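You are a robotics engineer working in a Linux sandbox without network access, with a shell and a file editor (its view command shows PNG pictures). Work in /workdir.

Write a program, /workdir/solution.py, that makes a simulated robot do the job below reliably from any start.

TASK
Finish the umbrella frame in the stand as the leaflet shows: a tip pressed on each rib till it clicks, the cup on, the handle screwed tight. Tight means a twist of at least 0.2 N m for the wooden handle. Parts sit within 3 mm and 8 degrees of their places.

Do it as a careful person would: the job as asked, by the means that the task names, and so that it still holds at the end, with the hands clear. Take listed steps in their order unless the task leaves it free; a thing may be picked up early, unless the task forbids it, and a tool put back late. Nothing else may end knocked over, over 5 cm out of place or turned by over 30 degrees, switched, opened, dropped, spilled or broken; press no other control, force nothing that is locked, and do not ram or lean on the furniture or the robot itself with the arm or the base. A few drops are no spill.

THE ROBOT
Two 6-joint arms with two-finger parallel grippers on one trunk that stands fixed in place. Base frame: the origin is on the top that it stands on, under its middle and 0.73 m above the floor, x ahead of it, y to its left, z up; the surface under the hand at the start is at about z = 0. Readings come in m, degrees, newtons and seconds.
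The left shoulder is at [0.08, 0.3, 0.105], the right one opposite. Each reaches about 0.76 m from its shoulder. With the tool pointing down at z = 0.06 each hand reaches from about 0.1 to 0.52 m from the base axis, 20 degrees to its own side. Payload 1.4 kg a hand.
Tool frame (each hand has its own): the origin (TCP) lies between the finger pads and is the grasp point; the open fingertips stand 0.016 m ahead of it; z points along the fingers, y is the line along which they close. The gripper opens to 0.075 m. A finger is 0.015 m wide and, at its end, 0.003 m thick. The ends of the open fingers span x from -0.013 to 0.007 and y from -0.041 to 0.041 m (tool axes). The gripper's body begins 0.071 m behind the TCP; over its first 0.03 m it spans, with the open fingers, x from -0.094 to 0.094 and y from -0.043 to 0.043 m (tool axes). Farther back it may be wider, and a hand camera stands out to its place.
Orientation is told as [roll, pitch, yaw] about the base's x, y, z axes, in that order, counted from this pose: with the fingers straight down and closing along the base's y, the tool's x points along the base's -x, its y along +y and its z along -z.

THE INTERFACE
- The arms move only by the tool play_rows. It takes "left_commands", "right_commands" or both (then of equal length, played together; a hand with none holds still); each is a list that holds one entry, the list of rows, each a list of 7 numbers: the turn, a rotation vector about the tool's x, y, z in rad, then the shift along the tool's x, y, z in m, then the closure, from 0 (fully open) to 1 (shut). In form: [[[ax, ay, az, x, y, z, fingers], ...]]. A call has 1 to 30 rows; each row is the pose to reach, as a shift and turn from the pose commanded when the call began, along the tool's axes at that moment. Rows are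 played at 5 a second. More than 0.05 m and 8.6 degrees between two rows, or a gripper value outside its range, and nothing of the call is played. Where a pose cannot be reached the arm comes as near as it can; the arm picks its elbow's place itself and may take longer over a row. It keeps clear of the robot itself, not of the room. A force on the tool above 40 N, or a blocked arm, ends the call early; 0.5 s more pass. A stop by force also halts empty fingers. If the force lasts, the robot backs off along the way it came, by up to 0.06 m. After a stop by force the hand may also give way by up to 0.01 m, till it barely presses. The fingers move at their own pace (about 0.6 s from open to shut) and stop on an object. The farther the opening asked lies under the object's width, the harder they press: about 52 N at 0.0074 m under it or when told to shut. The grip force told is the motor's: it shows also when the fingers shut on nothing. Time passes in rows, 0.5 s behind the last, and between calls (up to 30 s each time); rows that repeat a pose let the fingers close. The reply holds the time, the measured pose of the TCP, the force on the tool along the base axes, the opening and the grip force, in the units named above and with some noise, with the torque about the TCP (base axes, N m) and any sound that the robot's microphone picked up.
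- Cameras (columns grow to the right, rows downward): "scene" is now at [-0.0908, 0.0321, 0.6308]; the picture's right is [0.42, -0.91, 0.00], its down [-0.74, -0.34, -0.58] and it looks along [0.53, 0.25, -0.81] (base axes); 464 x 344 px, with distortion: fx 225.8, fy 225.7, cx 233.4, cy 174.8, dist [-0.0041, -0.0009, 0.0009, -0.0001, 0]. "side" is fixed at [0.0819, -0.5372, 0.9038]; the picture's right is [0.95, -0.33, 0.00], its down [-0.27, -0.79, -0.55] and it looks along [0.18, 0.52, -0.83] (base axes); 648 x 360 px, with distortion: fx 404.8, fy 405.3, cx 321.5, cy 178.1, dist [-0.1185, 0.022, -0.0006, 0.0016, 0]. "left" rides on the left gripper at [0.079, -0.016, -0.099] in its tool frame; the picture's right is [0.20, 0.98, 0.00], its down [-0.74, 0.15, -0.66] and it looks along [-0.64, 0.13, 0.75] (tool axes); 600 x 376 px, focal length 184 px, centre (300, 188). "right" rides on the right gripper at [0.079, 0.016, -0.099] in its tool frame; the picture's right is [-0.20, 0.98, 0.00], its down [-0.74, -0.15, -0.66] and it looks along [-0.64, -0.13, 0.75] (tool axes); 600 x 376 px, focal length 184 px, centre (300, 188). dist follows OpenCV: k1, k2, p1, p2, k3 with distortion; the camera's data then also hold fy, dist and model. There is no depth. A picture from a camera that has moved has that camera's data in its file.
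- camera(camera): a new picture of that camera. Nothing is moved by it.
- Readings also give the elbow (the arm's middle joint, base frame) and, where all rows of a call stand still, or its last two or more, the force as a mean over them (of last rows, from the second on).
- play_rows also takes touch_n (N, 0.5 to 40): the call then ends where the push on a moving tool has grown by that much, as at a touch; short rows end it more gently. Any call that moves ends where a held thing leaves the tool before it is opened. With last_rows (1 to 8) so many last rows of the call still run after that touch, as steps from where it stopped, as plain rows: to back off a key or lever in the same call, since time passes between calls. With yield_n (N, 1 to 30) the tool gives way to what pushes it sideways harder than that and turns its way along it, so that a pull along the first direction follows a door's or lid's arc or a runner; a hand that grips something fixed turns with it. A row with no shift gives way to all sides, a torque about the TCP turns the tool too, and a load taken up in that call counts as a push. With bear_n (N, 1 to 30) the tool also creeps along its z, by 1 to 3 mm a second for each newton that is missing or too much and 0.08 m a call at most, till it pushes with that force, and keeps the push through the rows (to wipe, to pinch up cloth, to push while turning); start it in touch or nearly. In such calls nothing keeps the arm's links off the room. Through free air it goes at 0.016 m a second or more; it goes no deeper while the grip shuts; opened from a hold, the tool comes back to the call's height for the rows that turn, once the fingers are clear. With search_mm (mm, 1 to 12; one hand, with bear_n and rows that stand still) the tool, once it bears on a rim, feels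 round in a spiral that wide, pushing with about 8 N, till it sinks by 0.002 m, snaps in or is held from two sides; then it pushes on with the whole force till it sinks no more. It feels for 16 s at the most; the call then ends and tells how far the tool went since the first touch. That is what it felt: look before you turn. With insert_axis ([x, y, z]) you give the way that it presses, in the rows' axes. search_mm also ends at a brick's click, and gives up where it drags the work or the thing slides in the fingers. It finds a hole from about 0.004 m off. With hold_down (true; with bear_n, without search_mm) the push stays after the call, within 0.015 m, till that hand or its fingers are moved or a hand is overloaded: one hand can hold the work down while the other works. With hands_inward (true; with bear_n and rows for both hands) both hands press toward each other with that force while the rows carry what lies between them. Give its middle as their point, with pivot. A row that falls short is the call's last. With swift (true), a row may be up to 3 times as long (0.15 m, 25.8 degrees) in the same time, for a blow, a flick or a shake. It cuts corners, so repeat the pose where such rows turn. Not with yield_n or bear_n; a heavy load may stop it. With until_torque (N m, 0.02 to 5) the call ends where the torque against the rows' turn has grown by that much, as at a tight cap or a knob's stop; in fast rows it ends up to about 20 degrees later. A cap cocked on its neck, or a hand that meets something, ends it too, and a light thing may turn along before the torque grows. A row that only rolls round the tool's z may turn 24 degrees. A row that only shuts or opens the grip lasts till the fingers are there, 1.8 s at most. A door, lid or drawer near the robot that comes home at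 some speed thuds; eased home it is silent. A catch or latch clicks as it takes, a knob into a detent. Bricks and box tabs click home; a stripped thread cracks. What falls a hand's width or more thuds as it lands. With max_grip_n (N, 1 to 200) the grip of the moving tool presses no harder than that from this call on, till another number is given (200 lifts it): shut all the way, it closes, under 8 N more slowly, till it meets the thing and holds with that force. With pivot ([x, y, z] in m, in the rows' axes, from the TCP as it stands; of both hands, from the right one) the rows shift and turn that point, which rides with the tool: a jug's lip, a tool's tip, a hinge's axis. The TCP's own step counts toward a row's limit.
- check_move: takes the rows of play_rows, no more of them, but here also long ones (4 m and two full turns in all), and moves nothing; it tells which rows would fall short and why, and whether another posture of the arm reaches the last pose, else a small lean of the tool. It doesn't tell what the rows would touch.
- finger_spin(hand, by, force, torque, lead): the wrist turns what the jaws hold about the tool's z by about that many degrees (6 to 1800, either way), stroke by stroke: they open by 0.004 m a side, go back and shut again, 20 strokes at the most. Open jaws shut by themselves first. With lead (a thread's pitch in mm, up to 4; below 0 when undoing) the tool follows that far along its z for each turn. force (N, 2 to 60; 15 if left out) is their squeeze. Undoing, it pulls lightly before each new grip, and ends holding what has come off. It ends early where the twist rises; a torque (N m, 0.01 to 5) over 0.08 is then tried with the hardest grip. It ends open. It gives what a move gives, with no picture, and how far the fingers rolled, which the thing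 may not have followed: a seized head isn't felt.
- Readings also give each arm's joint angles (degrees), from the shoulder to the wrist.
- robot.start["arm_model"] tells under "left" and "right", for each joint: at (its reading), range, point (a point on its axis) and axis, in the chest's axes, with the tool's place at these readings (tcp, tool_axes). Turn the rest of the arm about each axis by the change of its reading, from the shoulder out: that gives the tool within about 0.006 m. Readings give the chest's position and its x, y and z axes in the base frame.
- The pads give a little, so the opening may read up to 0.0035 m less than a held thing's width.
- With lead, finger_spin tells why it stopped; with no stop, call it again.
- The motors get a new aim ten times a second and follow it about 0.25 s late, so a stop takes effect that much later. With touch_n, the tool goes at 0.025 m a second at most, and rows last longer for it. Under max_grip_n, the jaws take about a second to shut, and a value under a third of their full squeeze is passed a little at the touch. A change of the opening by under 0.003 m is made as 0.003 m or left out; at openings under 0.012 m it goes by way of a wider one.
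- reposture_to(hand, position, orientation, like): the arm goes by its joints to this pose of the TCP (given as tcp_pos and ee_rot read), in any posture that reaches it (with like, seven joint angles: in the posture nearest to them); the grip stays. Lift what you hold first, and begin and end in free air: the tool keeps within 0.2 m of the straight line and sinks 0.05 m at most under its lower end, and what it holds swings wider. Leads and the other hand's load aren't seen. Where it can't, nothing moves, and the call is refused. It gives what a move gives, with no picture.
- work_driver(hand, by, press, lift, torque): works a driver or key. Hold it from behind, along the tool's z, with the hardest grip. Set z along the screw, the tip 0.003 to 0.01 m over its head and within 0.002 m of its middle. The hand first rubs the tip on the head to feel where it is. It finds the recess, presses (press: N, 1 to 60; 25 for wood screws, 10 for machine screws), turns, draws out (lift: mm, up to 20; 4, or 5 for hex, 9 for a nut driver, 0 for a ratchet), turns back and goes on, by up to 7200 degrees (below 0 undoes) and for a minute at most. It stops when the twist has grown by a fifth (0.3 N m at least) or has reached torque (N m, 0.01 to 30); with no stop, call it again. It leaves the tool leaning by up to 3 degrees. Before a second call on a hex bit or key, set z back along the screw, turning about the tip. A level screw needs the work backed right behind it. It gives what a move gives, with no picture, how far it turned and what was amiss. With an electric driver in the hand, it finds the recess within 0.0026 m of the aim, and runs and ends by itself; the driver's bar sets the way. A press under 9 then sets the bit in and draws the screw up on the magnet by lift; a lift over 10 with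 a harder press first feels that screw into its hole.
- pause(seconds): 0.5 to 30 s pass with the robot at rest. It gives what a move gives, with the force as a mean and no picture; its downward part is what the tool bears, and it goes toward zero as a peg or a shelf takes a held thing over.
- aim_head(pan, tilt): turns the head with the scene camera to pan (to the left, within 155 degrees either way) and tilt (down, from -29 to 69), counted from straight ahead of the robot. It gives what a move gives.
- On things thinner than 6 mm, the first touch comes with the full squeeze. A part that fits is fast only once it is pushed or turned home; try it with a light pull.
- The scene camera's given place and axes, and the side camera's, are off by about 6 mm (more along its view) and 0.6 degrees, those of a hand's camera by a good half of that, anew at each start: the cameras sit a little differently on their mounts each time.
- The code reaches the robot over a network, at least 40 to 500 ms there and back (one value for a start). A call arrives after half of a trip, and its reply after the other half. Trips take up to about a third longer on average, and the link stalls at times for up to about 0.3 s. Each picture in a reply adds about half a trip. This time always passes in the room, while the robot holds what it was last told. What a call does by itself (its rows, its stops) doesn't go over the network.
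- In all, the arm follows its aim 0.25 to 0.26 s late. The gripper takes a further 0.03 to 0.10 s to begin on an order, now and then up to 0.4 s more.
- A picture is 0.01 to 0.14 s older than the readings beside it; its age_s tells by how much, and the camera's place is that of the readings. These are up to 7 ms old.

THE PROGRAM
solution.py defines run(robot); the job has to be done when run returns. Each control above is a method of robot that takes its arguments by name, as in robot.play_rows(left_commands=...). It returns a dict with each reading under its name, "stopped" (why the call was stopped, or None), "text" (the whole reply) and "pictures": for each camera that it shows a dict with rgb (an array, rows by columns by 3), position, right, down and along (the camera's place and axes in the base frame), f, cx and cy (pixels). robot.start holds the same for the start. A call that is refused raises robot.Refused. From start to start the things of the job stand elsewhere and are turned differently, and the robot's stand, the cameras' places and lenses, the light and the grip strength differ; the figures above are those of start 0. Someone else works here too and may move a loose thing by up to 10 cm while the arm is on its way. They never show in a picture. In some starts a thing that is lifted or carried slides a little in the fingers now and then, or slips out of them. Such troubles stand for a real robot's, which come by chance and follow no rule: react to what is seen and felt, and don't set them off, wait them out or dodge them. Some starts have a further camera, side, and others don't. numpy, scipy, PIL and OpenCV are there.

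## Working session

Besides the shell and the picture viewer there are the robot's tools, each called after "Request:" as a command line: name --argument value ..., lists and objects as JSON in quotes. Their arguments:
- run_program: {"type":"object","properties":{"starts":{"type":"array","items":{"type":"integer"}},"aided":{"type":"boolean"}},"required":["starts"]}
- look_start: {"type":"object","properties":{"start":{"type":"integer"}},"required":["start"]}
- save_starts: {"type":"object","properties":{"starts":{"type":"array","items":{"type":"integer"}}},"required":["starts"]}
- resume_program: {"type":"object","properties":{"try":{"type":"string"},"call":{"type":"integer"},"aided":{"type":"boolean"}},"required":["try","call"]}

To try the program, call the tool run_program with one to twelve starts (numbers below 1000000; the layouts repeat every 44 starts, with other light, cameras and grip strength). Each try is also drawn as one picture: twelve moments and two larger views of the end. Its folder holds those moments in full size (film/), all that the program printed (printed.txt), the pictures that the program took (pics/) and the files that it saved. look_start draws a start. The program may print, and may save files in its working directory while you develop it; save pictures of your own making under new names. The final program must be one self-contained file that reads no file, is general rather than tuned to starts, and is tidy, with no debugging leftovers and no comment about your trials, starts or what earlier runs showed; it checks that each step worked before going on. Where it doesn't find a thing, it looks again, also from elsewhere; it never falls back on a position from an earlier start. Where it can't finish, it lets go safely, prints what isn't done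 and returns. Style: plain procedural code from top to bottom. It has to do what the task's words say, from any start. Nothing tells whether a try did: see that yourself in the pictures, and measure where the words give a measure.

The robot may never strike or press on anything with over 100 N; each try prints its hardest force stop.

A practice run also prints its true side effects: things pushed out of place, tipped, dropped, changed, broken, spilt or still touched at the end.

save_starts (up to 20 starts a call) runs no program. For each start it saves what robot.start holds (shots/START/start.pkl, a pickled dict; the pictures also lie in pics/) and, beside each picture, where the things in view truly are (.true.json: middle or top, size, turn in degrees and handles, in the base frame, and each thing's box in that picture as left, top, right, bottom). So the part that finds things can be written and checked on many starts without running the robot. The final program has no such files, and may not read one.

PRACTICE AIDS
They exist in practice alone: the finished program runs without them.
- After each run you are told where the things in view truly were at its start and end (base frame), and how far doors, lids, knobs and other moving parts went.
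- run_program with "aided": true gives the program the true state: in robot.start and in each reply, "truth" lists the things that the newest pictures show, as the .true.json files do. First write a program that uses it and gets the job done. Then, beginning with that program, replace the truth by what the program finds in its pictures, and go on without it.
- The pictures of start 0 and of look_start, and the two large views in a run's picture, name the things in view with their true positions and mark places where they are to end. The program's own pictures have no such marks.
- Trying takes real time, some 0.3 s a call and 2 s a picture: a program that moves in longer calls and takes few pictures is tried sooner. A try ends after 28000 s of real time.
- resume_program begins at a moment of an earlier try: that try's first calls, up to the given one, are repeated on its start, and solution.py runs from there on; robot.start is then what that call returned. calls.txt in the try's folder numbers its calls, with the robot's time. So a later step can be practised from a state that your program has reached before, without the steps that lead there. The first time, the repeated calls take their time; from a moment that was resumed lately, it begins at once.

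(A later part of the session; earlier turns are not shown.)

```bash
cd /workdir; cat src/20_shapes* src/30_move*
```

```text
# ---------------------------------------------------------------- the things' shapes

# The stand, about the middle of its foot.
FOOT_R, FOOT_H = 0.072, 0.014
RING_OUT, RING_IN, RING_TOP, RING_BOTTOM = 0.0667, 0.0528, 0.1567, 0.1512
RIB_CIRCLE, RIB_R, RIB_TOP = 0.06, 0.0013, 0.185
POST_CIRCLE, POST_R = 0.063, 0.0028
SHAFT_R, COLLAR_TOP, STUD_TOP = 0.0037, 0.19, 0.21

# The parts are turned bodies. Heights count along the axis from the end that goes onto the frame.
# profile: (height, radius) in mm; rims: height, radius and the way the end faces; grip: height and width where
# the fingers take it; fill: balls (height, radius) that fill it; seat: how high it sits when it is home.
SHAPES = {
    "tip": dict(profile=[(0, 4.3), (11.8, 4.3), (16.2, 3.3), (17.2, 4.06), (18.6, 5.07), (20.2, 5.61), (22.2, 5.61), (23.8, 5.07),
                         (25.2, 4.06), (26.3, 2.55), (26.9, 0.9)], rims=[], height=0.027, grip=(0.0212, 0.0114), seat=0.173,
                fill=[(0.003, 0.0046), (0.008, 0.0046), (0.013, 0.0046), (0.0212, 0.0058)]),
    "cup": dict(profile=[(0, 19), (15, 19), (16, 18.5)], rims=[(0.016, 0.0187, 1), (0.016, 0.0039, 1)],
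                height=0.016, grip=(0.009, 0.038), seat=0.175, fill=[(0.008, 0.02)]),
    "handle": dict(profile=[(0, 13.2), (20, 13.2), (28, 13.7), (36, 14.8), (44, 15.7), (50, 15.9), (55.5, 15.3), (62, 10.9)],
                   rims=[(0.0, 0.0132, -1), (0.0, 0.0044, -1), (0.062, 0.0109, 1)], height=0.062, grip=(0.046, 0.0315), seat=0.191,
                   fill=[(0.01, 0.0138), (0.018, 0.0138), (0.027, 0.014), (0.037, 0.0152), (0.047, 0.016)]),
}
BOARD_SIZES, BOARD_TOP = ((0.2, 0.12), (0.15, 0.08)), 0.012
LEAFLET_WIDTH, LEAFLET_DEPTH, LEAFLET_HEIGHT, LEAFLET_LEAN = 0.42, 0.2, 0.268, 26 * DEG


def finger_balls():
    """Balls (x, y beyond the pad, z, radius) that fill a finger, in tool axes."""
    balls = []
    for z, thick in ((0.0145, 0.003), (0.009, 0.0036), (0.002, 0.0046), (-0.006, 0.006), (-0.015, 0.008),
                     (-0.026, 0.013), (-0.04, 0.02), (-0.055, 0.024)):
        front, back = 0.0065 - thick / 2, -0.002 - (0.0145 - z) * 1.02 + 0.6 * (thick - 0.003) * (z > -0.05)
        balls += [(x, thick / 2, z, thick / 2) for x in np.linspace(front, back, 2 + int((front - back) / 0.013))]
    return np.array(balls)


FINGER = finger_balls()
PALM = np.array([(x, y, -0.074, 0.017) for x in (-0.081, -0.044, -0.007) for y in (-0.035, 0, 0.035)]
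                + [(-0.044, 0, z, 0.036) for z in (-0.105, -0.135, -0.17)]
                + [(x, 0.016 * x / 0.08, -0.113 + 0.07 * x, 0.009) for x in (0.0, 0.016, 0.032, 0.048, 0.064)]
                + [(0.087, y, -0.106, 0.018) for y in (0.008, 0.024)])
FINGER_BALLS, HAND_BALLS = 2 * len(FINGER), 2 * len(FINGER) + len(PALM)
BODY = np.array([(-0.005 - 0.2 * z, 0, z, 0.05) for z in np.arange(0.08, 0.66, 0.035)] + [(0, 0, 0.01, 0.07)]
                + [(BASE_X, s * BASE_Y, z, 0.04) for s in (-1, 1) for z in (0.01, 0.035, 0.06)])
PLATES = [dict(centre=arm_base(side), yaw=0.0, size=(0.072, 0.2)) for side in SIGN]
CAGE = np.array([(*(RIB_CIRCLE * heading(a) + UP * 0.154), 0.008) for a in np.arange(40) * math.pi / 20]
                + [(*(POST_CIRCLE * heading((k + 0.25) * math.pi / 2) + UP * z), 0.004) for k in range(4) for z in np.arange(0.02, 0.15, 0.011)])


def top_of(target):
    """The upper end of the stud, or of the rib with this number."""
    return WORLD["stand"] + (UP * STUD_TOP if target == "stud" else RIB_CIRCLE * heading(target * math.pi / 4) + UP * RIB_TOP)


def seated(kind, target):
    return dict(kind=kind, base=top_of(target) * [1, 1, 0] + UP * SHAPES[kind]["seat"], axis=UP)


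def in_tool(part, p, R):
    return dict(kind=part["kind"], base=(part["base"] - p) @ R, axis=part["axis"] @ R)


def in_world(held, p, R):
    return dict(kind=held["kind"], base=p + R @ held["base"], axis=R @ held["axis"])


def part_balls(part):
    fill = np.array(SHAPES[part["kind"]]["fill"])
    return np.c_[part["base"] + fill[:, :1] * part["axis"], fill[:, 1]]


def point_of(part, height):
    return part["base"] + height * part["axis"]


def middle_of(part):
    return point_of(part, SHAPES[part["kind"]]["height"] / 2)


def grip_point(part):
    return point_of(part, SHAPES[part["kind"]]["grip"][0])


def fingers_at(p, R, opening):
    finger = FINGER + [0, opening / 2, 0, 0]
    both = np.vstack([finger, finger * [1, -1, 1, 1]])
    return np.c_[p + both[:, :3] @ R.T, both[:, 3]]


def arm_balls(side, q, opening, held=None):
    """Balls (x, y, z, radius) that fill an arm: the fingers, the hand, the links, and last what it holds."""
    cal = ARM[side]["cal"]
    shoulder, elbow, wrist, cross, fifth, tcp, R = chain(side, q + cal[:6])
    tcp = tcp + cal[6:9] + R @ cal[9:]
    knuckle = elbow - 0.06 * (rz(-SIGN[side] * q[0]) @ ry(q[1] + q[2]))[:, 0]
    t = np.linspace(0, 1, 6)[:, None]
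    links = np.vstack([cross - 0.062 * fifth, (wrist + cross) / 2, wrist + t * (knuckle - wrist), elbow + t * (shoulder - elbow)])
    balls = [fingers_at(tcp, R, opening), np.c_[tcp + PALM[:, :3] * [1, -SIGN[side], 1] @ R.T, PALM[:, 3]],
             np.c_[links + cal[6:9], np.full(len(links), 0.048)]]
    return np.vstack(balls + ([part_balls(in_world(held, tcp, R))] if held else []))


def solid(normals, points):
    """A convex solid as 14 planes (outward normal, offset)."""
    planes = [np.r_[n, n @ p] for n, p in zip(normals, points)]
    return np.array(planes + planes[:1] * (14 - len(planes)))


def block(centre, yaw, length, width, top):
    a, b = heading(yaw), heading(yaw + math.pi / 2)
    return solid([a, -a, b, -b, UP], [centre + a * length / 2, centre - a * length / 2, centre + b * width / 2, centre - b * width / 2, UP * top])


def cone(centre, radius, flare, top):
    sides = [heading(k * 2 * math.pi / 13) for k in range(13)]
    return solid([unit(n - flare * UP) for n in sides] + [UP], [centre + radius * n for n in sides] + [UP * top])


def leaflet_solid():
    corner, yaw = WORLD["leaflet"]
    back, along = heading(yaw), heading(yaw - math.pi / 2)
    face = -back * math.cos(LEAFLET_LEAN) + UP * math.sin(LEAFLET_LEAN)
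    return solid([face, back, -along, along, UP],
                 [corner, corner + back * LEAFLET_DEPTH, corner, corner + along * LEAFLET_WIDTH, UP * LEAFLET_HEIGHT])


def support_under(points, margin=0.0):
    """The height of the table, a board, an arm's plate or the stand's foot under points or within a margin of them."""
    height = FOOT_H * (np.linalg.norm((points - WORLD["stand"])[..., :2], axis=-1) < FOOT_R + margin)
    for board in WORLD["boards"] + PLATES:
        local = (points - board["centre"]) @ rz(board["yaw"])
        height = np.maximum(height, BOARD_TOP * ((np.abs(local[..., :2]) - np.array(board["size"]) / 2).max(-1) < margin))
    return height


def frame_balls(skip=None):
    """The ribs, the stud and what is already on them; skip names a rib's number or "stud"."""
    balls = [np.array([(*(top_of(k) - UP * d), 0.002) for d in (0.002, 0.008, 0.014, 0.02)]) for k in range(8) if k != skip]
    balls += [part_balls(seated("tip", k)) for k in WORLD["tipped"]]
    if skip != "stud":
        balls.append([(*(WORLD["stand"] + UP * z), r) for z, r in ((0.166, 0.008), (0.183, 0.009), (0.196, 0.005), (0.206, 0.005))])
        balls += [part_balls(seated(kind, "stud")) for kind in WORLD["on stud"]]
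    return np.vstack(balls)


def board_pegs(board):
    if board["size"] == BOARD_SIZES[0]:
        spots = [(x, y, 0.018, 0.002) for x in (-0.075, -0.025, 0.025, 0.075) for y in (-0.03, 0.03)]
    else:
        spots = [(0.04, 0.0, 0.019, 0.006)]
    return np.array([(*(board["centre"] + rz(board["yaw"]) @ s[:3]), s[3]) for s in spots])


def obstacles(skip=None, floor=True, arm=None):
    """What there is to keep clear of, as solids and balls: all but skip, with or without the floor, and an arm."""
    stand = WORLD["stand"]
    solids = [cone(stand, 0.014, 0.35, RING_TOP), leaflet_solid(), solid([heading(math.pi)], [heading(0) * WORLD["wall"]])]
    balls = [CAGE + np.r_[stand, 0], frame_balls(skip), *map(board_pegs, WORLD["boards"])]
    balls += [part_balls(part) for part in WORLD["parts"] if part is not skip]
    if floor:
        solids += [solid([UP], [0 * UP]), cone(stand, FOOT_R, 0.0, FOOT_H)]
        solids += [block(b["centre"], b["yaw"], *b["size"], BOARD_TOP) for b in WORLD["boards"] + PLATES]
    if arm:
        whole = arm_balls(arm, joints_now(arm), ARM[arm]["opening"], ARM[arm]["held"])
        balls.append(np.vstack([whole[:FINGER_BALLS:4], whole[FINGER_BALLS:]]) + [0, 0, 0, 0.012])
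    return np.array(solids), np.vstack(balls)


def apart(balls, others):
    return float((cdist(balls[:, :3], others[:, :3]) - others[:, 3] - balls[:, 3:]).min())


def gap(balls, room):
    """How far these balls are from the nearest obstacle."""
    solids, others = room
    to_planes = (balls[:, :3] @ solids[..., :3].reshape(-1, 3).T - solids[..., 3].ravel()).reshape(len(balls), len(solids), -1)
    return min(float((to_planes.max(2) - balls[:, 3:]).min()), apart(balls, others))


def clearance(side, q, opening, room, held=None, fingers=True):
    """How far an arm is from the room; the distance from the robot's own body counts for less."""
    balls = arm_balls(side, q, opening, held)
    own = min(apart(balls[:HAND_BALLS + 8], BODY), apart(balls[:HAND_BALLS], balls[HAND_BALLS + 8:HAND_BALLS + 14]) + 0.013)
    return min(gap(np.delete(balls, [HAND_BALLS + 12, HAND_BALLS + 13], 0)[0 if fingers else FINGER_BALLS:], room), own / 2.5)


# ---------------------------------------------------------------- moving

WIDEST = 0.075
PARKED = np.radians([-55, -38, 85, 60, 90, 0])
WIGGLE = np.radians([1.6, 2.4, 2.8, 2.8, 2.4, 2.4])


def rows_to(side, poses):
    p0, R0 = ARM[side]["command"]
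    closure = min(1.0, max(0.0, 1 - ARM[side]["opening"] / WIDEST))
    return {side + "_commands": [[[*map(float, rotvec(R0.T @ R)), *map(float, R0.T @ (p - p0)), closure] for p, R in poses]]}


def take(reply):
    LINK["reply"] = reply
    LINK["heard"] += str(reply.get("heard", "")) + " "
    note("move", reply)  #dbg
    if reply.get("heard"): log("   HEARD", reply["heard"])  #dbg


def anchor(side, p, R):
    """Commands a pose in absolute terms, so that the commanded pose is known exactly."""
    turn = Rotation.from_matrix(R @ DOWN_POSE.T).as_euler("xyz", degrees=True)
    like = np.insert(np.degrees(ik(side, p, R)), 2, 0.0)
    try:
        reply = LINK["robot"].reposture_to(hand=side, position=[*map(float, p)], orientation=[*map(float, turn)], like=[*map(float, like)])
    except LINK["robot"].Refused:
        log("   REFUSED anchor")  #dbg
        return
    ARM[side]["command"] = (p, R)
    take(reply)


def play(side, poses, **options):
    """Plays the poses as rows; tells whether they all were played."""
    for i in range(0, len(poses), 30):
        batch = poses[i:i + 30]
        reply = LINK["robot"].play_rows(**rows_to(side, batch), **options)
        ARM[side]["command"] = batch[-1]
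        take(reply)
        if reply["stopped"] or "out of reach" in reply["text"]:
            log("   STOP", reply["stopped"], [l for l in reply["text"].split("\n") if "reach" in l])  #dbg
            ARM[side]["command"] = read_pose(side)
            if not reply["stopped"]:
                anchor(side, *read_pose(side))
            return False
    return True


def reachable(side, poses, ahead=()):
    """Asks the robot what share of these poses, and of those ahead of them, it would play."""
    poses = [*poses[::-math.ceil(len(poses) / (30 - len(ahead)))][::-1], *ahead]
    try:
        reply = LINK["robot"].check_move(**rows_to(side, poses))
    except LINK["robot"].Refused:
        log("   REFUSED check")  #dbg
        return 0.0
    note("check", reply)  #dbg
    if "fall short" not in reply["text"]:
        return 1.0
    log("   CHECK", len(poses), reply["text"][:150])  #dbg
    row = re.search(r"\d+", reply["text"].split("fall short")[1])
    return (int(row.group()) - 1) / len(poses) if row else 0.0


def joint_line(side, qa, qb, step=0.04, turn=8 * DEG):
    """Poses along a straight line in the joints, no farther apart than step and turn."""
    n = 1
    while True:
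        poses = [fk(side, qa + (qb - qa) * k / n) for k in range(n + 1)]
        worst = max(max(norm(b[0] - a[0]) / step, norm(rotvec(a[1].T @ b[1])) / turn) for a, b in zip(poses, poses[1:]))
        if worst < 1:
            return poses[1:]
        n = max(n + 1, math.ceil(n * worst))


def through(side, points, **pace):
    """Poses from the present command through these joint values."""
    points = [commanded(side), *points]
    return [pose for qa, qb in zip(points, points[1:]) for pose in joint_line(side, qa, qb, **pace)]


def led(q, before):
    """The command that brings joints with friction from before to q."""
    return q + np.tanh((q - before) / 0.002) * FRICTION_LAG


def find_way(side, start, goal, room, refused):
    """Joint values to pass through on a short way that keeps clear of the room, or None."""
    arm = ARM[side]
    opening = max(arm["opening"], LINK["reply"][side + "_grip_width"])
    ends = [(fk(side, q)[0], clearance(side, q, opening, room, arm["held"])) for q in (start, goal)]

    def free(q):
        p = fk(side, q)[0]
        need = min(0.022, *(0.8 * gap - 0.002 + 0.15 * norm(p - end) for end, gap in ends))
        return clearance(side, q, opening, room, arm["held"]) >= need

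    def open_between(qa, qb):
        n = 2 + int(norm((qb - qa) * weights) / 0.012)
        return all(free(qa + (qb - qa) * t) for t in RANDOM.permutation(np.arange(1, n) / n))

    weights = np.array([0.45, 0.4, 0.35, 0.25, 0.18, 0.13])
    nodes, verdicts = [start, goal], {(0, 1): False} if refused else {}
    for spread in (0, 0.15, 0.3, 0.5, 0.7):
        if spread:
            for _ in range(40):
                q = start + (goal - start) * RANDOM.choice([0, 1, RANDOM.random()], p=[0.3, 0.3, 0.4])
                q = q + spread * (RANDOM.normal(size=6) * [0.8, 0.7, 0.7, 0.7, 0.7, 0.7] + [0, -0.7, -0.3, 0, 0, 0])
                if slack(q) > min(2 * DEG, slack(start), slack(goal)) and free(q):
                    nodes.append(q)
        cost = cdist(nodes * weights, nodes * weights) + 0.02
        for _ in range(60):
            for edge, is_open in verdicts.items():
                if not is_open:
                    cost[edge] = cost[edge[::-1]] = 0
            length, before = dijkstra(cost, indices=0, return_predecessors=True)
            if not np.isfinite(length[1]):
                break
            way = [1]
            while way[0]:
                way.insert(0, before[way[0]])
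            for edge in map(tuple, map(sorted, zip(way, way[1:]))):
                if edge not in verdicts:
                    verdicts[edge] = open_between(nodes[edge[0]], nodes[edge[1]])
                if not verdicts[edge]:
                    break
            else:
                return [nodes[i] for i in way[1:]]
    return None


def travel(side, goal, opening=None, then=(), make_room=True):
    """Takes the arm to these joint values, clear of everything, if it can go on from there; tells whether it arrived."""
    arm, other = ARM[side], OTHER[side]
    opening = arm["opening"] if opening is None else opening
    blocked = min(apart(arm_balls(side, q, opening), arm_balls(other, joints_now(other), ARM[other]["opening"])) for q in (goal, *then)) < 0.03
    for attempt in range(4):
        if (blocked or attempt == 2) and make_room:
            park(other)
        start, before = joints_now(side), arm["opening"]
        arm["opening"] = opening
        way = find_way(side, start, goal, obstacles(arm=other), attempt > 0)
        if way:
            poses = through(side, [q for q in way[:-1] for _ in range(2)] + [led(goal, ([start] + way)[-2])] * 2)
            ahead = [fk(side, q) for q in (goal, *then)]
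            share = reachable(side, poses, ahead)
            if share == 1:
                return play(side, poses)
        else: log("   NO WAY", side, np.degrees(goal))  #dbg
        arm["opening"] = before
        if way and share > 0.8 and attempt > 0:
            break
    return False


def slide(side, p, R, step=0.012):
    """Takes the tool along a straight line."""
    p0, R0 = tool(side)
    turn = rotvec(R @ R0.T)
    n = math.ceil(max(norm(p - p0) / step, norm(turn) / (5 * DEG), 1))
    line = [joints_for(side, p0 + (p - p0) * k / n, rot(turn * k / n) @ R0) for k in range(n + 1)]
    if any(q is None for q in line):
        return False
    points = [led(q, before) for before, q in zip(line, line[1:])]
    return play(side, through(side, points + points[-1:]))


def settle(side, p, R, tolerance, tries=4):
    """Comes down on a pose again and again, each time aiming off by the last miss, as the joints stick."""
    goal = joints_for(side, p, R)
    lower = joints_for(side, p - UP * 0.005, R)
    if goal is None or lower is None:
        return False
    ways = np.where(np.abs(lower - goal) > 1e-4, np.sign(lower - goal), 1.0)
    aim = goal + ways * FRICTION_LAG
    for attempt in range(tries):
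        back = aim - ways * WIGGLE
        if not play(side, through(side, [back, back, aim - 0.3 * ways * WIGGLE, aim, aim], step=0.02)):
            return False
        miss = tool(side)[0] - p
        log("      settle", mm(miss))  #dbg
        if norm(miss[:2]) < tolerance and abs(miss[2]) < 0.002:
            break
        aim = aim + (goal - joints_now(side)) * (0.7 if attempt else 1.0)
    return True


def creep(side, shift, step=0.003):
    """Goes on by a small shift, keeping the lead that the command has over the joints."""
    p, R = tool(side)
    n = math.ceil(norm(shift) / step)
    line = [joints_for(side, p + shift * k / n, R) for k in range(n + 1)]
    if any(q is None for q in line):
        return False
    points = [commanded(side) + q - line[0] for q in line[1:]]
    return play(side, through(side, points + points[-1:]))


def bearing(side, q, point, force, torque=0.0):
    """The command under which soft joints at q push down at a point of the tool and twist about the vertical."""
    return q + jacobian(side, q + ARM[side]["cal"][:6], point).T @ np.array([0, 0, -force, 0, 0, torque]) / STIFFNESS


def grip(side, opening, **options):
    """Opens or shuts the fingers where they are; tells how wide they end."""
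    ARM[side]["opening"] = opening
    play(side, [ARM[side]["command"]] * 3, **options)
    return LINK["reply"][side + "_grip_width"]


def park(side):
    """Takes an arm out to its own side, high above the table."""
    return norm(PARKED - joints_now(side)) < 0.1 or travel(side, PARKED, make_room=False)
```

```bash
cd /workdir; cat src/40_see* src/45_look* src/50_begin*
```

```text
# ---------------------------------------------------------------- pictures and edges

STEPS = np.arange(-10, 10.01, 0.5)
# Straight edges of the open left hand in its tool frame, from one end to the other.
FINGER_EDGES = np.array([
    [7.4, -39.5, 10.7, 7.5, -43.5, -10.9], [7.1, -44.9, -16.0, 7.2, -60.4, -52.7], [7.4, -61.3, -55.0, 7.6, -61.5, -61.0],
    [4.8, -60.7, -62.8, -38.0, -61.0, -62.6], [-14.8, -37.5, 7.6, -68.7, -42.0, -40.5], [7.2, 39.9, 9.5, 7.5, 43.6, -13.3],
    [7.5, 45.1, -18.1, 7.1, 57.2, -45.7], [6.1, 60.3, -51.7, 6.5, 60.0, -68.0], [-23.7, 40.1, 1.1, -60.8, 45.3, -27.5],
    [-5.1, -28.6, -68.6, -5.7, -0.6, -68.5], [5.4, 5.8, -63.3, 5.9, 14.8, -63.5], [3.2, 60.4, -69.9, -17.4, 57.7, -69.6]]) / 1000


def make_view(picture):
    """A picture with its camera: place p, axes R, focal lengths f and centre c."""
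    u, _, vt = np.linalg.svd(np.array([picture["right"], picture["down"], picture["along"]], float).T)
    return dict(rgb=cv2.GaussianBlur(np.asarray(picture["rgb"], np.float32), (0, 0), 0.6), size=np.shape(picture["rgb"])[:2],
                p=np.array(picture["position"], float), R=u @ vt, f=np.array([picture["f"], picture.get("fy", picture["f"])], float),
                c=np.array([picture["cx"] - 0.5, picture["cy"] - 0.5]), dist=np.array(picture.get("dist", np.zeros(5)), float))


def project(view, points):
    X = (np.asarray(points, float) - view["p"]) @ view["R"]
    n = X[..., :2] / np.maximum(X[..., 2:], 1e-3)
    if view["dist"].any():
        k1, k2, p1, p2, k3 = view["dist"]
        x, y = n[..., 0], n[..., 1]
        r2 = np.minimum(x * x + y * y, 2.5)
        g = 1 + r2 * (k1 + r2 * (k2 + r2 * k3))
        n = np.stack([x * g + 2 * p1 * x * y + p2 * (r2 + 2 * x * x), y * g + p1 * (r2 + 2 * y * y) + 2 * p2 * x * y], -1)
    return n * view["f"] + view["c"]


def ray(view, uv):
    n = (np.asarray(uv, float).reshape(-1, 2) - view["c"]) / view["f"]
    if view["dist"].any():
        n = cv2.undistortPoints(n[:, None], np.eye(3), view["dist"])[:, 0]
    d = np.c_[n, np.ones(len(n))] @ view["R"].T
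    return (d / np.linalg.norm(d, axis=1, keepdims=True)).reshape(np.shape(uv)[:-1] + (3,))


def on_level(view, uv, z):
    d = ray(view, uv)
    return view["p"] + d * ((z - view["p"][2]) / np.minimum(d[..., 2:], -1e-3))


def sample(image, uv):
    flat = np.clip(uv, -1e4, 1e4).astype(np.float32).reshape(-1, 2)
    rows = np.pad(flat, ((0, -len(flat) % 256), (0, 0))).reshape(-1, 256, 2)
    values = cv2.remap(image, rows, None, cv2.INTER_LINEAR, borderMode=cv2.BORDER_REPLICATE)
    return values.reshape((-1,) + image.shape[2:])[:len(flat)].reshape(np.shape(uv)[:-1] + image.shape[2:])


def inside(view, uv, margin=3):
    h, w = view["size"]
    return (uv[..., 0] > margin) & (uv[..., 0] < w - 1 - margin) & (uv[..., 1] > margin) & (uv[..., 1] < h - 1 - margin)


def moved(view, shift, turn=np.zeros(3)):
    return dict(view, p=view["p"] + shift, R=rot(turn) @ view["R"])


def normals(view, sites):
    """Where sites (point, tangent, half width) lie in the picture, and their normals there."""
    uv = project(view, sites[:, :3])
    t = project(view, sites[:, :3] + sites[:, 3:6] * 1e-4) - uv
    t /= np.linalg.norm(t, axis=1, keepdims=True) + 1e-12
    return uv, np.c_[-t[:, 1], t[:, 0]]


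def measure(view, sites, sigma):
    """Finds the edge, or for a site with a width the dark line, next to each site: pixels, normals and weights."""
    uv, n = normals(view, sites)
    along = np.c_[n[:, 1], -n[:, 0]][:, None] * 0.7
    grid = uv[:, None] + STEPS[None, :, None] * n[:, None]
    profile = sum(sample(view["rgb"], grid + k * along) for k in (-1, 0, 1)) / 3
    response = np.zeros(profile.shape[:2])
    response[:, 1:-1] = np.sqrt(((profile[:, 2:] - profile[:, :-2]) ** 2).mean(2))
    for i in np.nonzero(sites[:, 6])[0]:
        w = int(np.clip(round(2 * sites[i, 6] * view["f"][0] / norm(sites[i, :3] - view["p"]) + 2), 3, 8))
        grey = profile[i].mean(1)
        left, right = grey[:-2 * w] - grey[w:-w], grey[2 * w:] - grey[w:-w]
        response[i] = np.pad(0.3 * (np.maximum(np.minimum(left, right), 0) + np.maximum((left + right) / 2, 0)), w)
    peak = np.pad((response[:, 1:-1] >= response[:, 2:]) & (response[:, 1:-1] > response[:, :-2]), ((0, 0), (1, 1)))
    strength = response / (response + 6)
    score = peak * strength * np.exp(-0.5 * (STEPS / sigma) ** 2)
    i, k = np.arange(len(sites)), np.clip(score.argmax(1), 1, len(STEPS) - 2)
    a, b, c = response[i, k - 1], response[i, k], response[i, k + 1]
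    offset = STEPS[k] + 0.25 * np.clip((a - c) / np.minimum(a - 2 * b + c, -1e-6), -1, 1)
    return uv + offset[:, None] * n, n, strength[i, k] ** 2 * (score[i, k] > 0.01) * inside(view, uv)


def edge_directions(view):
    gx, gy = (cv2.Sobel(view["rgb"], cv2.CV_32F, *order, ksize=3) / 8 for order in ((1, 0), (0, 1)))
    doubled = np.dstack([(gx * gx - gy * gy).mean(2), (2 * gx * gy).mean(2)])
    return cv2.GaussianBlur(doubled / ((gx * gx + gy * gy).mean(2) + 16)[..., None], (0, 0), 1.2)


def best_shift(view, directions, sites, reach):
    """The shift in pixels under which the sites best meet edges of their direction, and how well."""
    uv, n = normals(view, sites)
    seen = inside(view, uv, 0)
    padded = cv2.copyMakeBorder(directions, reach, reach, reach, reach, cv2.BORDER_CONSTANT)
    score = np.zeros((2 * reach + 1, 2 * reach + 1))
    for (u, v), (nx, ny) in zip(np.round(uv[seen]).astype(int), n[seen]):
        score += padded[v:v + 2 * reach + 1, u:u + 2 * reach + 1] @ np.array([nx * nx - ny * ny, 2 * nx * ny])
    v, u = np.unravel_index(score.argmax(), score.shape)
    return np.array([u - reach, v - reach], float), score.max() / max(seen.sum(), 60)


def gradients(view, points, n):
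    """How many pixels each point moves along its normal for a shift of a metre."""
    X = (points - view["p"]) @ view["R"]
    return np.c_[n, -(n * X[:, :2]).sum(1) / X[:, 2]] * view["f"][0] / X[:, 2:] @ view["R"].T


def fit_view(view, prior, sites_from, doubt, sigmas):
    """Moves a camera till known edges meet the picture's; doubt is how far the prior's place and axes may be off."""
    info = np.diag(np.repeat(doubt, 3) ** -2.0)
    for sigma in sigmas:
        sites = sites_from(view["p"])
        points = sites[:, :3]
        found, n, w = measure(view, sites, sigma)
        for _ in range(4):
            miss = ((found - project(view, points)) * n).sum(1)
            g = gradients(view, points, n)
            J = np.c_[-g, np.cross(g, points - view["p"])]
            weight = w / (1 + (miss / (0.35 * sigma)) ** 2) / 0.6 ** 2
            back = np.r_[prior["p"] - view["p"], rotvec(prior["R"] @ view["R"].T)]
            view = moved(view, *np.linalg.solve(J.T * weight @ J + info, J.T @ (weight * miss) + info @ back).reshape(2, 3))
    return view, float((w * np.exp(-(miss / 0.5) ** 2)).sum() / max(inside(view, project(view, points)).sum(), 60))


def line_sites(a, b, n, half_width=0.0):
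    return np.array([np.r_[a + t * (b - a), unit(b - a), half_width] for t in np.linspace(0, 1, n)])


def stand_sites(eye):
    """The stand's edges as an eye sees them; the eye and the sites count from the middle of its foot."""
    a = np.radians(np.arange(2.5, 360, 5))
    circle = np.c_[np.cos(a), np.sin(a), 0 * a, -np.sin(a), np.cos(a), 0 * a, 0 * a]
    toward = circle[:, :3] @ eye
    near, far = (RING_TOP, RING_BOTTOM) if eye[2] > RING_BOTTOM else (RING_BOTTOM, RING_TOP)
    sites = [circle[shown] * [r, r, 1, 1, 1, 1, 1] + [0, 0, z, 0, 0, 0, 0] for r, z, shown in (
        (RING_OUT, near, (toward < RING_OUT) | (toward > RING_OUT + 0.02)), (RING_OUT, far, toward > RING_OUT),
        (RING_IN, near, (toward > RING_IN) | (toward < RING_IN - 0.02)), (RING_IN, far, toward < RING_IN - 0.02),
        (FOOT_R, FOOT_H, toward < FOOT_R), (FOOT_R, 0.0, toward > FOOT_R))]
    for k in range(8):
        foot = RIB_CIRCLE * heading(k * math.pi / 4)
        bare = SHAPES["tip"]["seat"] if k in WORLD["tipped"] else RIB_TOP
        sites.append(line_sites(foot + UP * (RING_TOP + 0.003), foot + UP * (bare - 0.003), 4 if k in WORLD["tipped"] else 7, RIB_R))
    posts = [(POST_CIRCLE * heading((k + 0.25) * math.pi / 2), POST_R, 0.025, RING_BOTTOM - 0.01, 10) for k in range(4)]
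    for foot, r, low, high, n in posts + [(0 * UP, SHAFT_R, 0.17, 0.182, 3)] * (not WORLD["on stud"]):
        across = unit(np.cross(UP, eye - foot)) * r
        sites += [line_sites(foot + s * across + UP * low, foot + s * across + UP * high, n) for s in (-1, 1)]
    sites = np.vstack(sites)
    hidden = np.zeros(len(sites), bool)
    for z in (RING_TOP, RING_BOTTOM):
        t = (z - eye[2]) / (sites[:, 2] - eye[2] + 1e-9)
        r = np.hypot(*(eye[:2] + t[:, None] * (sites[:, :2] - eye[:2])).T)
        hidden |= (t > 0) & (t < 0.93) & (r > RING_IN - 0.002) & (r < RING_OUT + 0.002)
    return sites[~hidden]


def fit_to_stand(view, stand, doubt):
    """The view with its camera placed by the stand's edges, and how well they fit."""
    view = moved(view, -stand)
    sites, directions, aim = stand_sites(view["p"]), edge_directions(view), UP * 0.15 - view["p"]
    reach = int(view["f"][0] * 2.2 * math.hypot(doubt[1], doubt[0] / norm(aim))) + 3
    guesses = []
    for nearer, roll in itertools.product((-1.2, 0, 1.2), (-1.4, 0, 1.4) if doubt[1] > 0.02 else (0,)):
        guess = moved(view, unit(aim) * nearer * doubt[0], unit(aim) * roll * doubt[1])
        shift, score = best_shift(guess, directions, sites, reach)
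        uv = project(guess, UP * 0.15)
        guesses.append((score, moved(guess, 0, np.cross(ray(guess, uv + shift), ray(guess, uv)))))
    guesses.sort(key=lambda g: -g[0])
    view, score = max((fit_view(g, view, stand_sites, doubt, (3, 2, 2, 1.5, 1, 1)) for _, g in guesses[:3]), key=lambda f: f[1])
    return moved(view, stand), score


def fit_to_fingers(view, side):
    """Places a hand's camera, given in the tool frame, by the edges of the open fingers."""
    sites = np.vstack([line_sites(a, b, 8) for a, b in FINGER_EDGES.reshape(-1, 2, 3) * [1, SIGN[side], 1]])
    directions, n = cv2.GaussianBlur(edge_directions(view), (0, 0), 2.0), normals(view, sites)[1]
    shifts = np.array(list(itertools.product(np.arange(-0.014, 0.0141, 0.0014), repeat=3)))
    met = sample(directions, project(view, sites[:, :3] - shifts[:, None]))
    scores = (met * np.c_[n[:, 0] ** 2 - n[:, 1] ** 2, 2 * n[:, 0] * n[:, 1]]).sum((1, 2))
    fits = [fit_view(moved(view, shifts[i]), view, lambda eye: sites, (0.004, 0.006), (4, 3, 2, 1.5, 1)) for i in np.argsort(-scores)[:3]]
    return max(fits, key=lambda f: f[1])


@functools.cache
def skin(kind):
    """Points and normals all over a part that stands at the origin: along its profile, then round its axis."""
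    profile = np.array(SHAPES[kind]["profile"]) / 1000
    corners, rows = np.vstack([profile[0] * [1, 0], profile, profile[-1] * [1, 0]]), []
    for a, b in zip(corners, corners[1:]):
        (dh, dr), n = unit(b - a), 2 + int(16 * norm(b - a) / SHAPES[kind]["height"])
        rows += [[(r, 0, h), (dh, 0, -dr)] for h, r in np.linspace(a, b, n)]
    return np.stack([(np.array(rows) @ rz(a).T).reshape(-1, 6) for a in np.linspace(0, 2 * math.pi, 49)], 1)


def outline(eye, part):
    """Sites on the outline of a part and on the rims of the end that shows."""
    shape, axes, mesh = SHAPES[part["kind"]], turn_onto(UP, part["axis"]), skin(part["kind"])
    eye = (eye - part["base"]) @ axes
    facing, sites = ((eye - mesh[..., :3]) * mesh[..., 3:]).sum(2), []
    for a, b in ((np.s_[1:], np.s_[:-1]), (np.s_[:, 1:], np.s_[:, :-1])):
        edge = facing[a] * facing[b] < 0
        t = (facing[a][edge] / (facing[a][edge] - facing[b][edge]))[:, None]
        points, normal = np.hsplit(mesh[a][edge] * (1 - t) + mesh[b][edge] * t, 2)
        sites.append(np.c_[points, np.cross(normal, eye - points)])
    turns = np.linspace(0, 2 * math.pi, 40)
    circle = np.c_[np.cos(turns), np.sin(turns), 0 * turns, -np.sin(turns), np.cos(turns), 0 * turns]
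    sites = np.vstack(sites + [circle * r + [0, 0, h, 0, 0, 0] for h, r, way in shape["rims"] if way * unit(eye - UP * h)[2] > 0.25])
    sight = unit(eye - UP * shape["height"] / 2)
    cells = np.round(sites[:, :3] @ turn_onto(UP, sight)[:, :2] / (0.0015 if part["kind"] == "tip" else 0.003))
    before = sites[:, None, :3] + sight * np.linspace(0.1, 1, 8)[:, None] * shape["height"]
    depth = np.interp(before[..., 2], *np.transpose(shape["profile"]) / 1000, 0, 0) - np.hypot(before[..., 0], before[..., 1])
    sites, cells = sites[depth.max(1) < 0.0003], cells[depth.max(1) < 0.0003]
    points, tangents = np.hsplit(sites[np.unique(cells @ [1, 1000], return_index=True)[1]], 2)
    return np.c_[part["base"] + points @ axes.T, tangents / np.linalg.norm(tangents, axis=1, keepdims=True) @ axes.T, 0 * points[:, 0]]


def fit_part(views, part, doubt, sigmas):
    """Fits a part's place and axis to its outline; doubt is how far its grip point (x, y, z) and axis may be off."""
    about = SHAPES[part["kind"]]["grip"][0]
    point0, axis0 = point, axis = point_of(part, about), part["axis"]
    info = np.diag(np.array([*doubt, doubt[3], doubt[3]]) ** -2.0)
    for sigma in sigmas:
        found, turn = [], np.eye(3)
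        for view in views:
            sites = outline(view["p"], dict(part, base=point - about * axis, axis=axis))
            pixels, n, w = measure(view, sites, sigma)
            shown = visible(view, sites[:, :3])
            found.append((view, sites[shown, :3] - point, pixels[shown], n[shown], w[shown]))
        for _ in range(4):
            H, b, scores = info + 1e8 * np.outer(*[np.r_[0, 0, 0, axis]] * 2), info @ np.r_[point0 - point, np.cross(axis, axis0)], []
            for view, arms, pixels, n, w in found:
                arms = arms @ turn.T
                miss = ((pixels - project(view, point + arms)) * n).sum(1)
                g = gradients(view, point + arms, n)
                J = np.c_[g, np.cross(arms, g)]
                weight = w / (1 + (miss / (0.4 * sigma)) ** 2) / 0.5 ** 2
                H, b = H + J.T * weight @ J, b + J.T @ (weight * miss)
                scores.append(float((w * np.exp(-(miss / 0.6) ** 2)).sum() / max(len(w), 20)))
            step = np.linalg.solve(H, b)
            point, turn, axis = point + step[:3], rot(step[3:]) @ turn, rot(step[3:]) @ axis
    return dict(part, base=point - about * axis, axis=axis), scores


def track(views, poses, shifts, doubt):
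    """The best fit of a part near any of these poses, shifted by any of these shifts, and how well each view shows it."""
    scores = np.zeros((len(poses), len(shifts)))
    for view in views:
        directions = edge_directions(view)
        for i, pose in enumerate(poses):
            sites = outline(view["p"], pose)
            n, shown = normals(view, sites)[1], visible(view, sites[:, :3])
            met = sample(directions, project(view, sites[:, :3] + shifts[:, None]))
            scores[i] += (met * np.c_[n[:, 0] ** 2 - n[:, 1] ** 2, 2 * n[:, 0] * n[:, 1]]).sum(2) @ shown / max(shown.sum(), 25)
            if pose["kind"] != "cup":
                scores[i] += 0.4 * seen_as(view, pose["kind"], part_balls(pose)[:, :3] + shifts[:, None]).mean(1)
    starts = [dict(poses[i], base=poses[i]["base"] + shifts[scores[i].argmax()]) for i in np.argsort(-scores.max(1))[:3]]
    return max((fit_part(views, start, doubt, (2.5, 2, 1.5, 1, 1)) for start in starts), key=lambda fit: sum(fit[1]))


# ---------------------------------------------------------------- taking pictures

def picture_from(camera):
    """A new view, with the arms as they stood for it."""
    reply = LINK["robot"].camera(camera=camera)
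    note("picture " + camera, reply)  #dbg
    view = dict(make_view(reply["pictures"][camera]), camera=camera)
    view["arms"] = np.vstack([arm_balls(side, joints_now(side), 0.0)[FINGER_BALLS:] for side in SIGN])
    view["hands"] = {side: (*tool(side), LINK["reply"][side + "_grip_width"]) for side in SIGN}
    view["n"] = len(DBG["log"]) - 1; DBG["log"][-1].update(arms=view["arms"], hands=view["hands"])  #dbg
    return view


def find_mount(side):
    """Measures where a hand's camera sits, against its own fingers."""
    view, (p, R) = picture_from(side), read_pose(side)
    nominal = dict(view, p=R.T @ (view["p"] - p), R=R.T @ view["R"])
    fitted, score = fit_to_fingers(nominal, side)
    log("mount", side, mm(fitted["p"]), round(score, 2))  #dbg
    if ARM[side]["mount"] is None or score > ARM[side]["mount"][2]:
        ARM[side].update(mount=(fitted["p"], fitted["R"], score), lens={key: view[key] for key in ("f", "c", "dist", "size")})
    return score > 0.42


def place_view(view, side, q):
    p, R = true_pose(side, q)
    view.update(p=p + R @ ARM[side]["mount"][0], R=R @ ARM[side]["mount"][1], side=side, q=q, tool=(p, R))
    DBG["log"][view["n"]].update(view=(view["p"], view["R"]), tool=(p, R), q=q)  #dbg
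    return view


def look(side):
    """A picture from a hand, placed by the arm's joints."""
    return place_view(picture_from(side), side, joints_now(side))


def look_at_stand(side):
    """A picture from a hand, placed by the stand in it; None where the stand isn't made out."""
    view, known = look(side), len(ARM[side]["seen"])
    fitted, score = fit_to_stand(view, WORLD["stand"], (0.012, 0.06) if known == 0 else (0.005, 0.025) if known < 4 else (0.003, 0.012))
    R = fitted["R"] @ ARM[side]["mount"][1].T
    fitted["tool"] = (fitted["p"] - R @ ARM[side]["mount"][0], R)
    log("locate", side, round(score, 2), mm(fitted["tool"][0] - view["tool"][0]), np.round(np.degrees(rotvec(fitted["R"] @ view["R"].T)), 1))  #dbg
    DBG["log"][view["n"]].update(view=(fitted["p"], fitted["R"]), tool=fitted["tool"], score=score)  #dbg
    return fitted if score > 0.22 else None


# ---------------------------------------------------------------- getting ready

def begin(robot):
    LINK.update(robot=robot, reply=robot.start, heard="")
    WORLD.update({"tipped": set(), "on stud": [], "parts": [], "boards": [], "refuted": [], "failed": [], "installs": {}, "hardness": {}, "table": {},
                  "doubt": np.array([0.012, 0.012, 0.002])})
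    for side in SIGN:
        ARM[side] = dict(command=read_pose(side), opening=WIDEST, cal=np.zeros(12), seen=[], held=None, mount=None,
                         first=ik(side, *read_pose(side)))
    note("start", robot.start)  #dbg


def raise_arm(side):
    """Draws a hand back and up from the table, measures its camera against the wall, and parks it."""
    spot = np.array([0.28, SIGN[side] * BASE_Y, 0.0])
    play(side, through(side, [ik(side, spot + UP * 0.2, tool_axes(0, 30 * DEG))]))
    for lean, height in ((50, 0.33), (70, 0.38), (35, 0.28)):
        q = ik(side, spot + UP * height, tool_axes(0, lean * DEG))
        play(side, through(side, [q, q]))
        if find_mount(side):
            break
    play(side, through(side, [PARKED, PARKED]))
    anchor(side, *fk(side, PARKED))


def find_stand(view):
    """Where the stand is, going by one picture, and how well its edges fit there."""
    directions, guesses = edge_directions(view), []
    for x, y in itertools.product(np.arange(0.15, 0.56, 0.08), np.arange(-0.28, 0.29, 0.08)):
        spot = np.array([x, y, 0.0])
        local = moved(view, -spot)
        shift, score = best_shift(local, directions, stand_sites(local["p"]), int(view["f"][0] * 0.05 / norm(local["p"])) + 2)
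        guesses.append((score, spot + on_level(local, project(local, UP * 0.1) + shift, 0.1) * [1, 1, 0]))
    guesses.sort(key=lambda g: -g[0])
    fitted, score, spot = max(((*fit_to_stand(view, spot, (0.012, 0.012)), spot) for _, spot in guesses[:3]), key=lambda f: f[1])
    return on_level(view, project(fitted, spot + UP * 0.08), 0.08) * [1, 1, 0], score


def learn_from(view):
    ARM[view["side"]]["seen"].append((view["q"], *view["tool"]))
    calibrate(view["side"])


def calibrate_arm(side):
    """Looks at the stand from several poses and fits the arm's offsets to them; returns the views."""
    views, outward = [], yaw_of(WORLD["stand"] - arm_base(side))
    for turn, lean, back, height in ((0, 35, 0.08, 0.26), (35, 35, 0.07, 0.25), (0, 25, 0.03, 0.245), (-35, 35, 0.07, 0.25),
                                     (0, 50, 0.12, 0.22), (20, 45, 0.05, 0.29), (-20, 45, 0.05, 0.29), (0, 40, 0.11, 0.28)):
        yaw = outward + turn * DEG
        q = joints_for(side, WORLD["stand"] - back * heading(yaw) + UP * height, tool_axes(yaw, lean * DEG))
        if len(views) < 5 and slack(q) > 0 and travel(side, q):
            view = look_at_stand(side)
            if view:
                learn_from(view)
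                views.append(view)
    log("cal", side, np.round(np.degrees(ARM[side]["cal"][:6]), 1), mm(ARM[side]["cal"][6:]))  #dbg
    return views


def recentre(views):
    """Corrects the stand's place by what both arms say of it, and places the views anew."""
    shift = -np.mean([start_error(side, ARM[side]["cal"]) for side in SIGN], 0) * [1, 1, 0]
    WORLD.update(stand=WORLD["stand"] + shift, doubt=np.full(3, 0.002))
    for side, arm in ARM.items():
        arm["seen"] = [(q, p + shift, R) for q, p, R in arm["seen"]]
        calibrate(side)
    log("recentre", mm(shift), mm(WORLD["stand"]))  #dbg
    return [moved(view, shift) for view in views]
```

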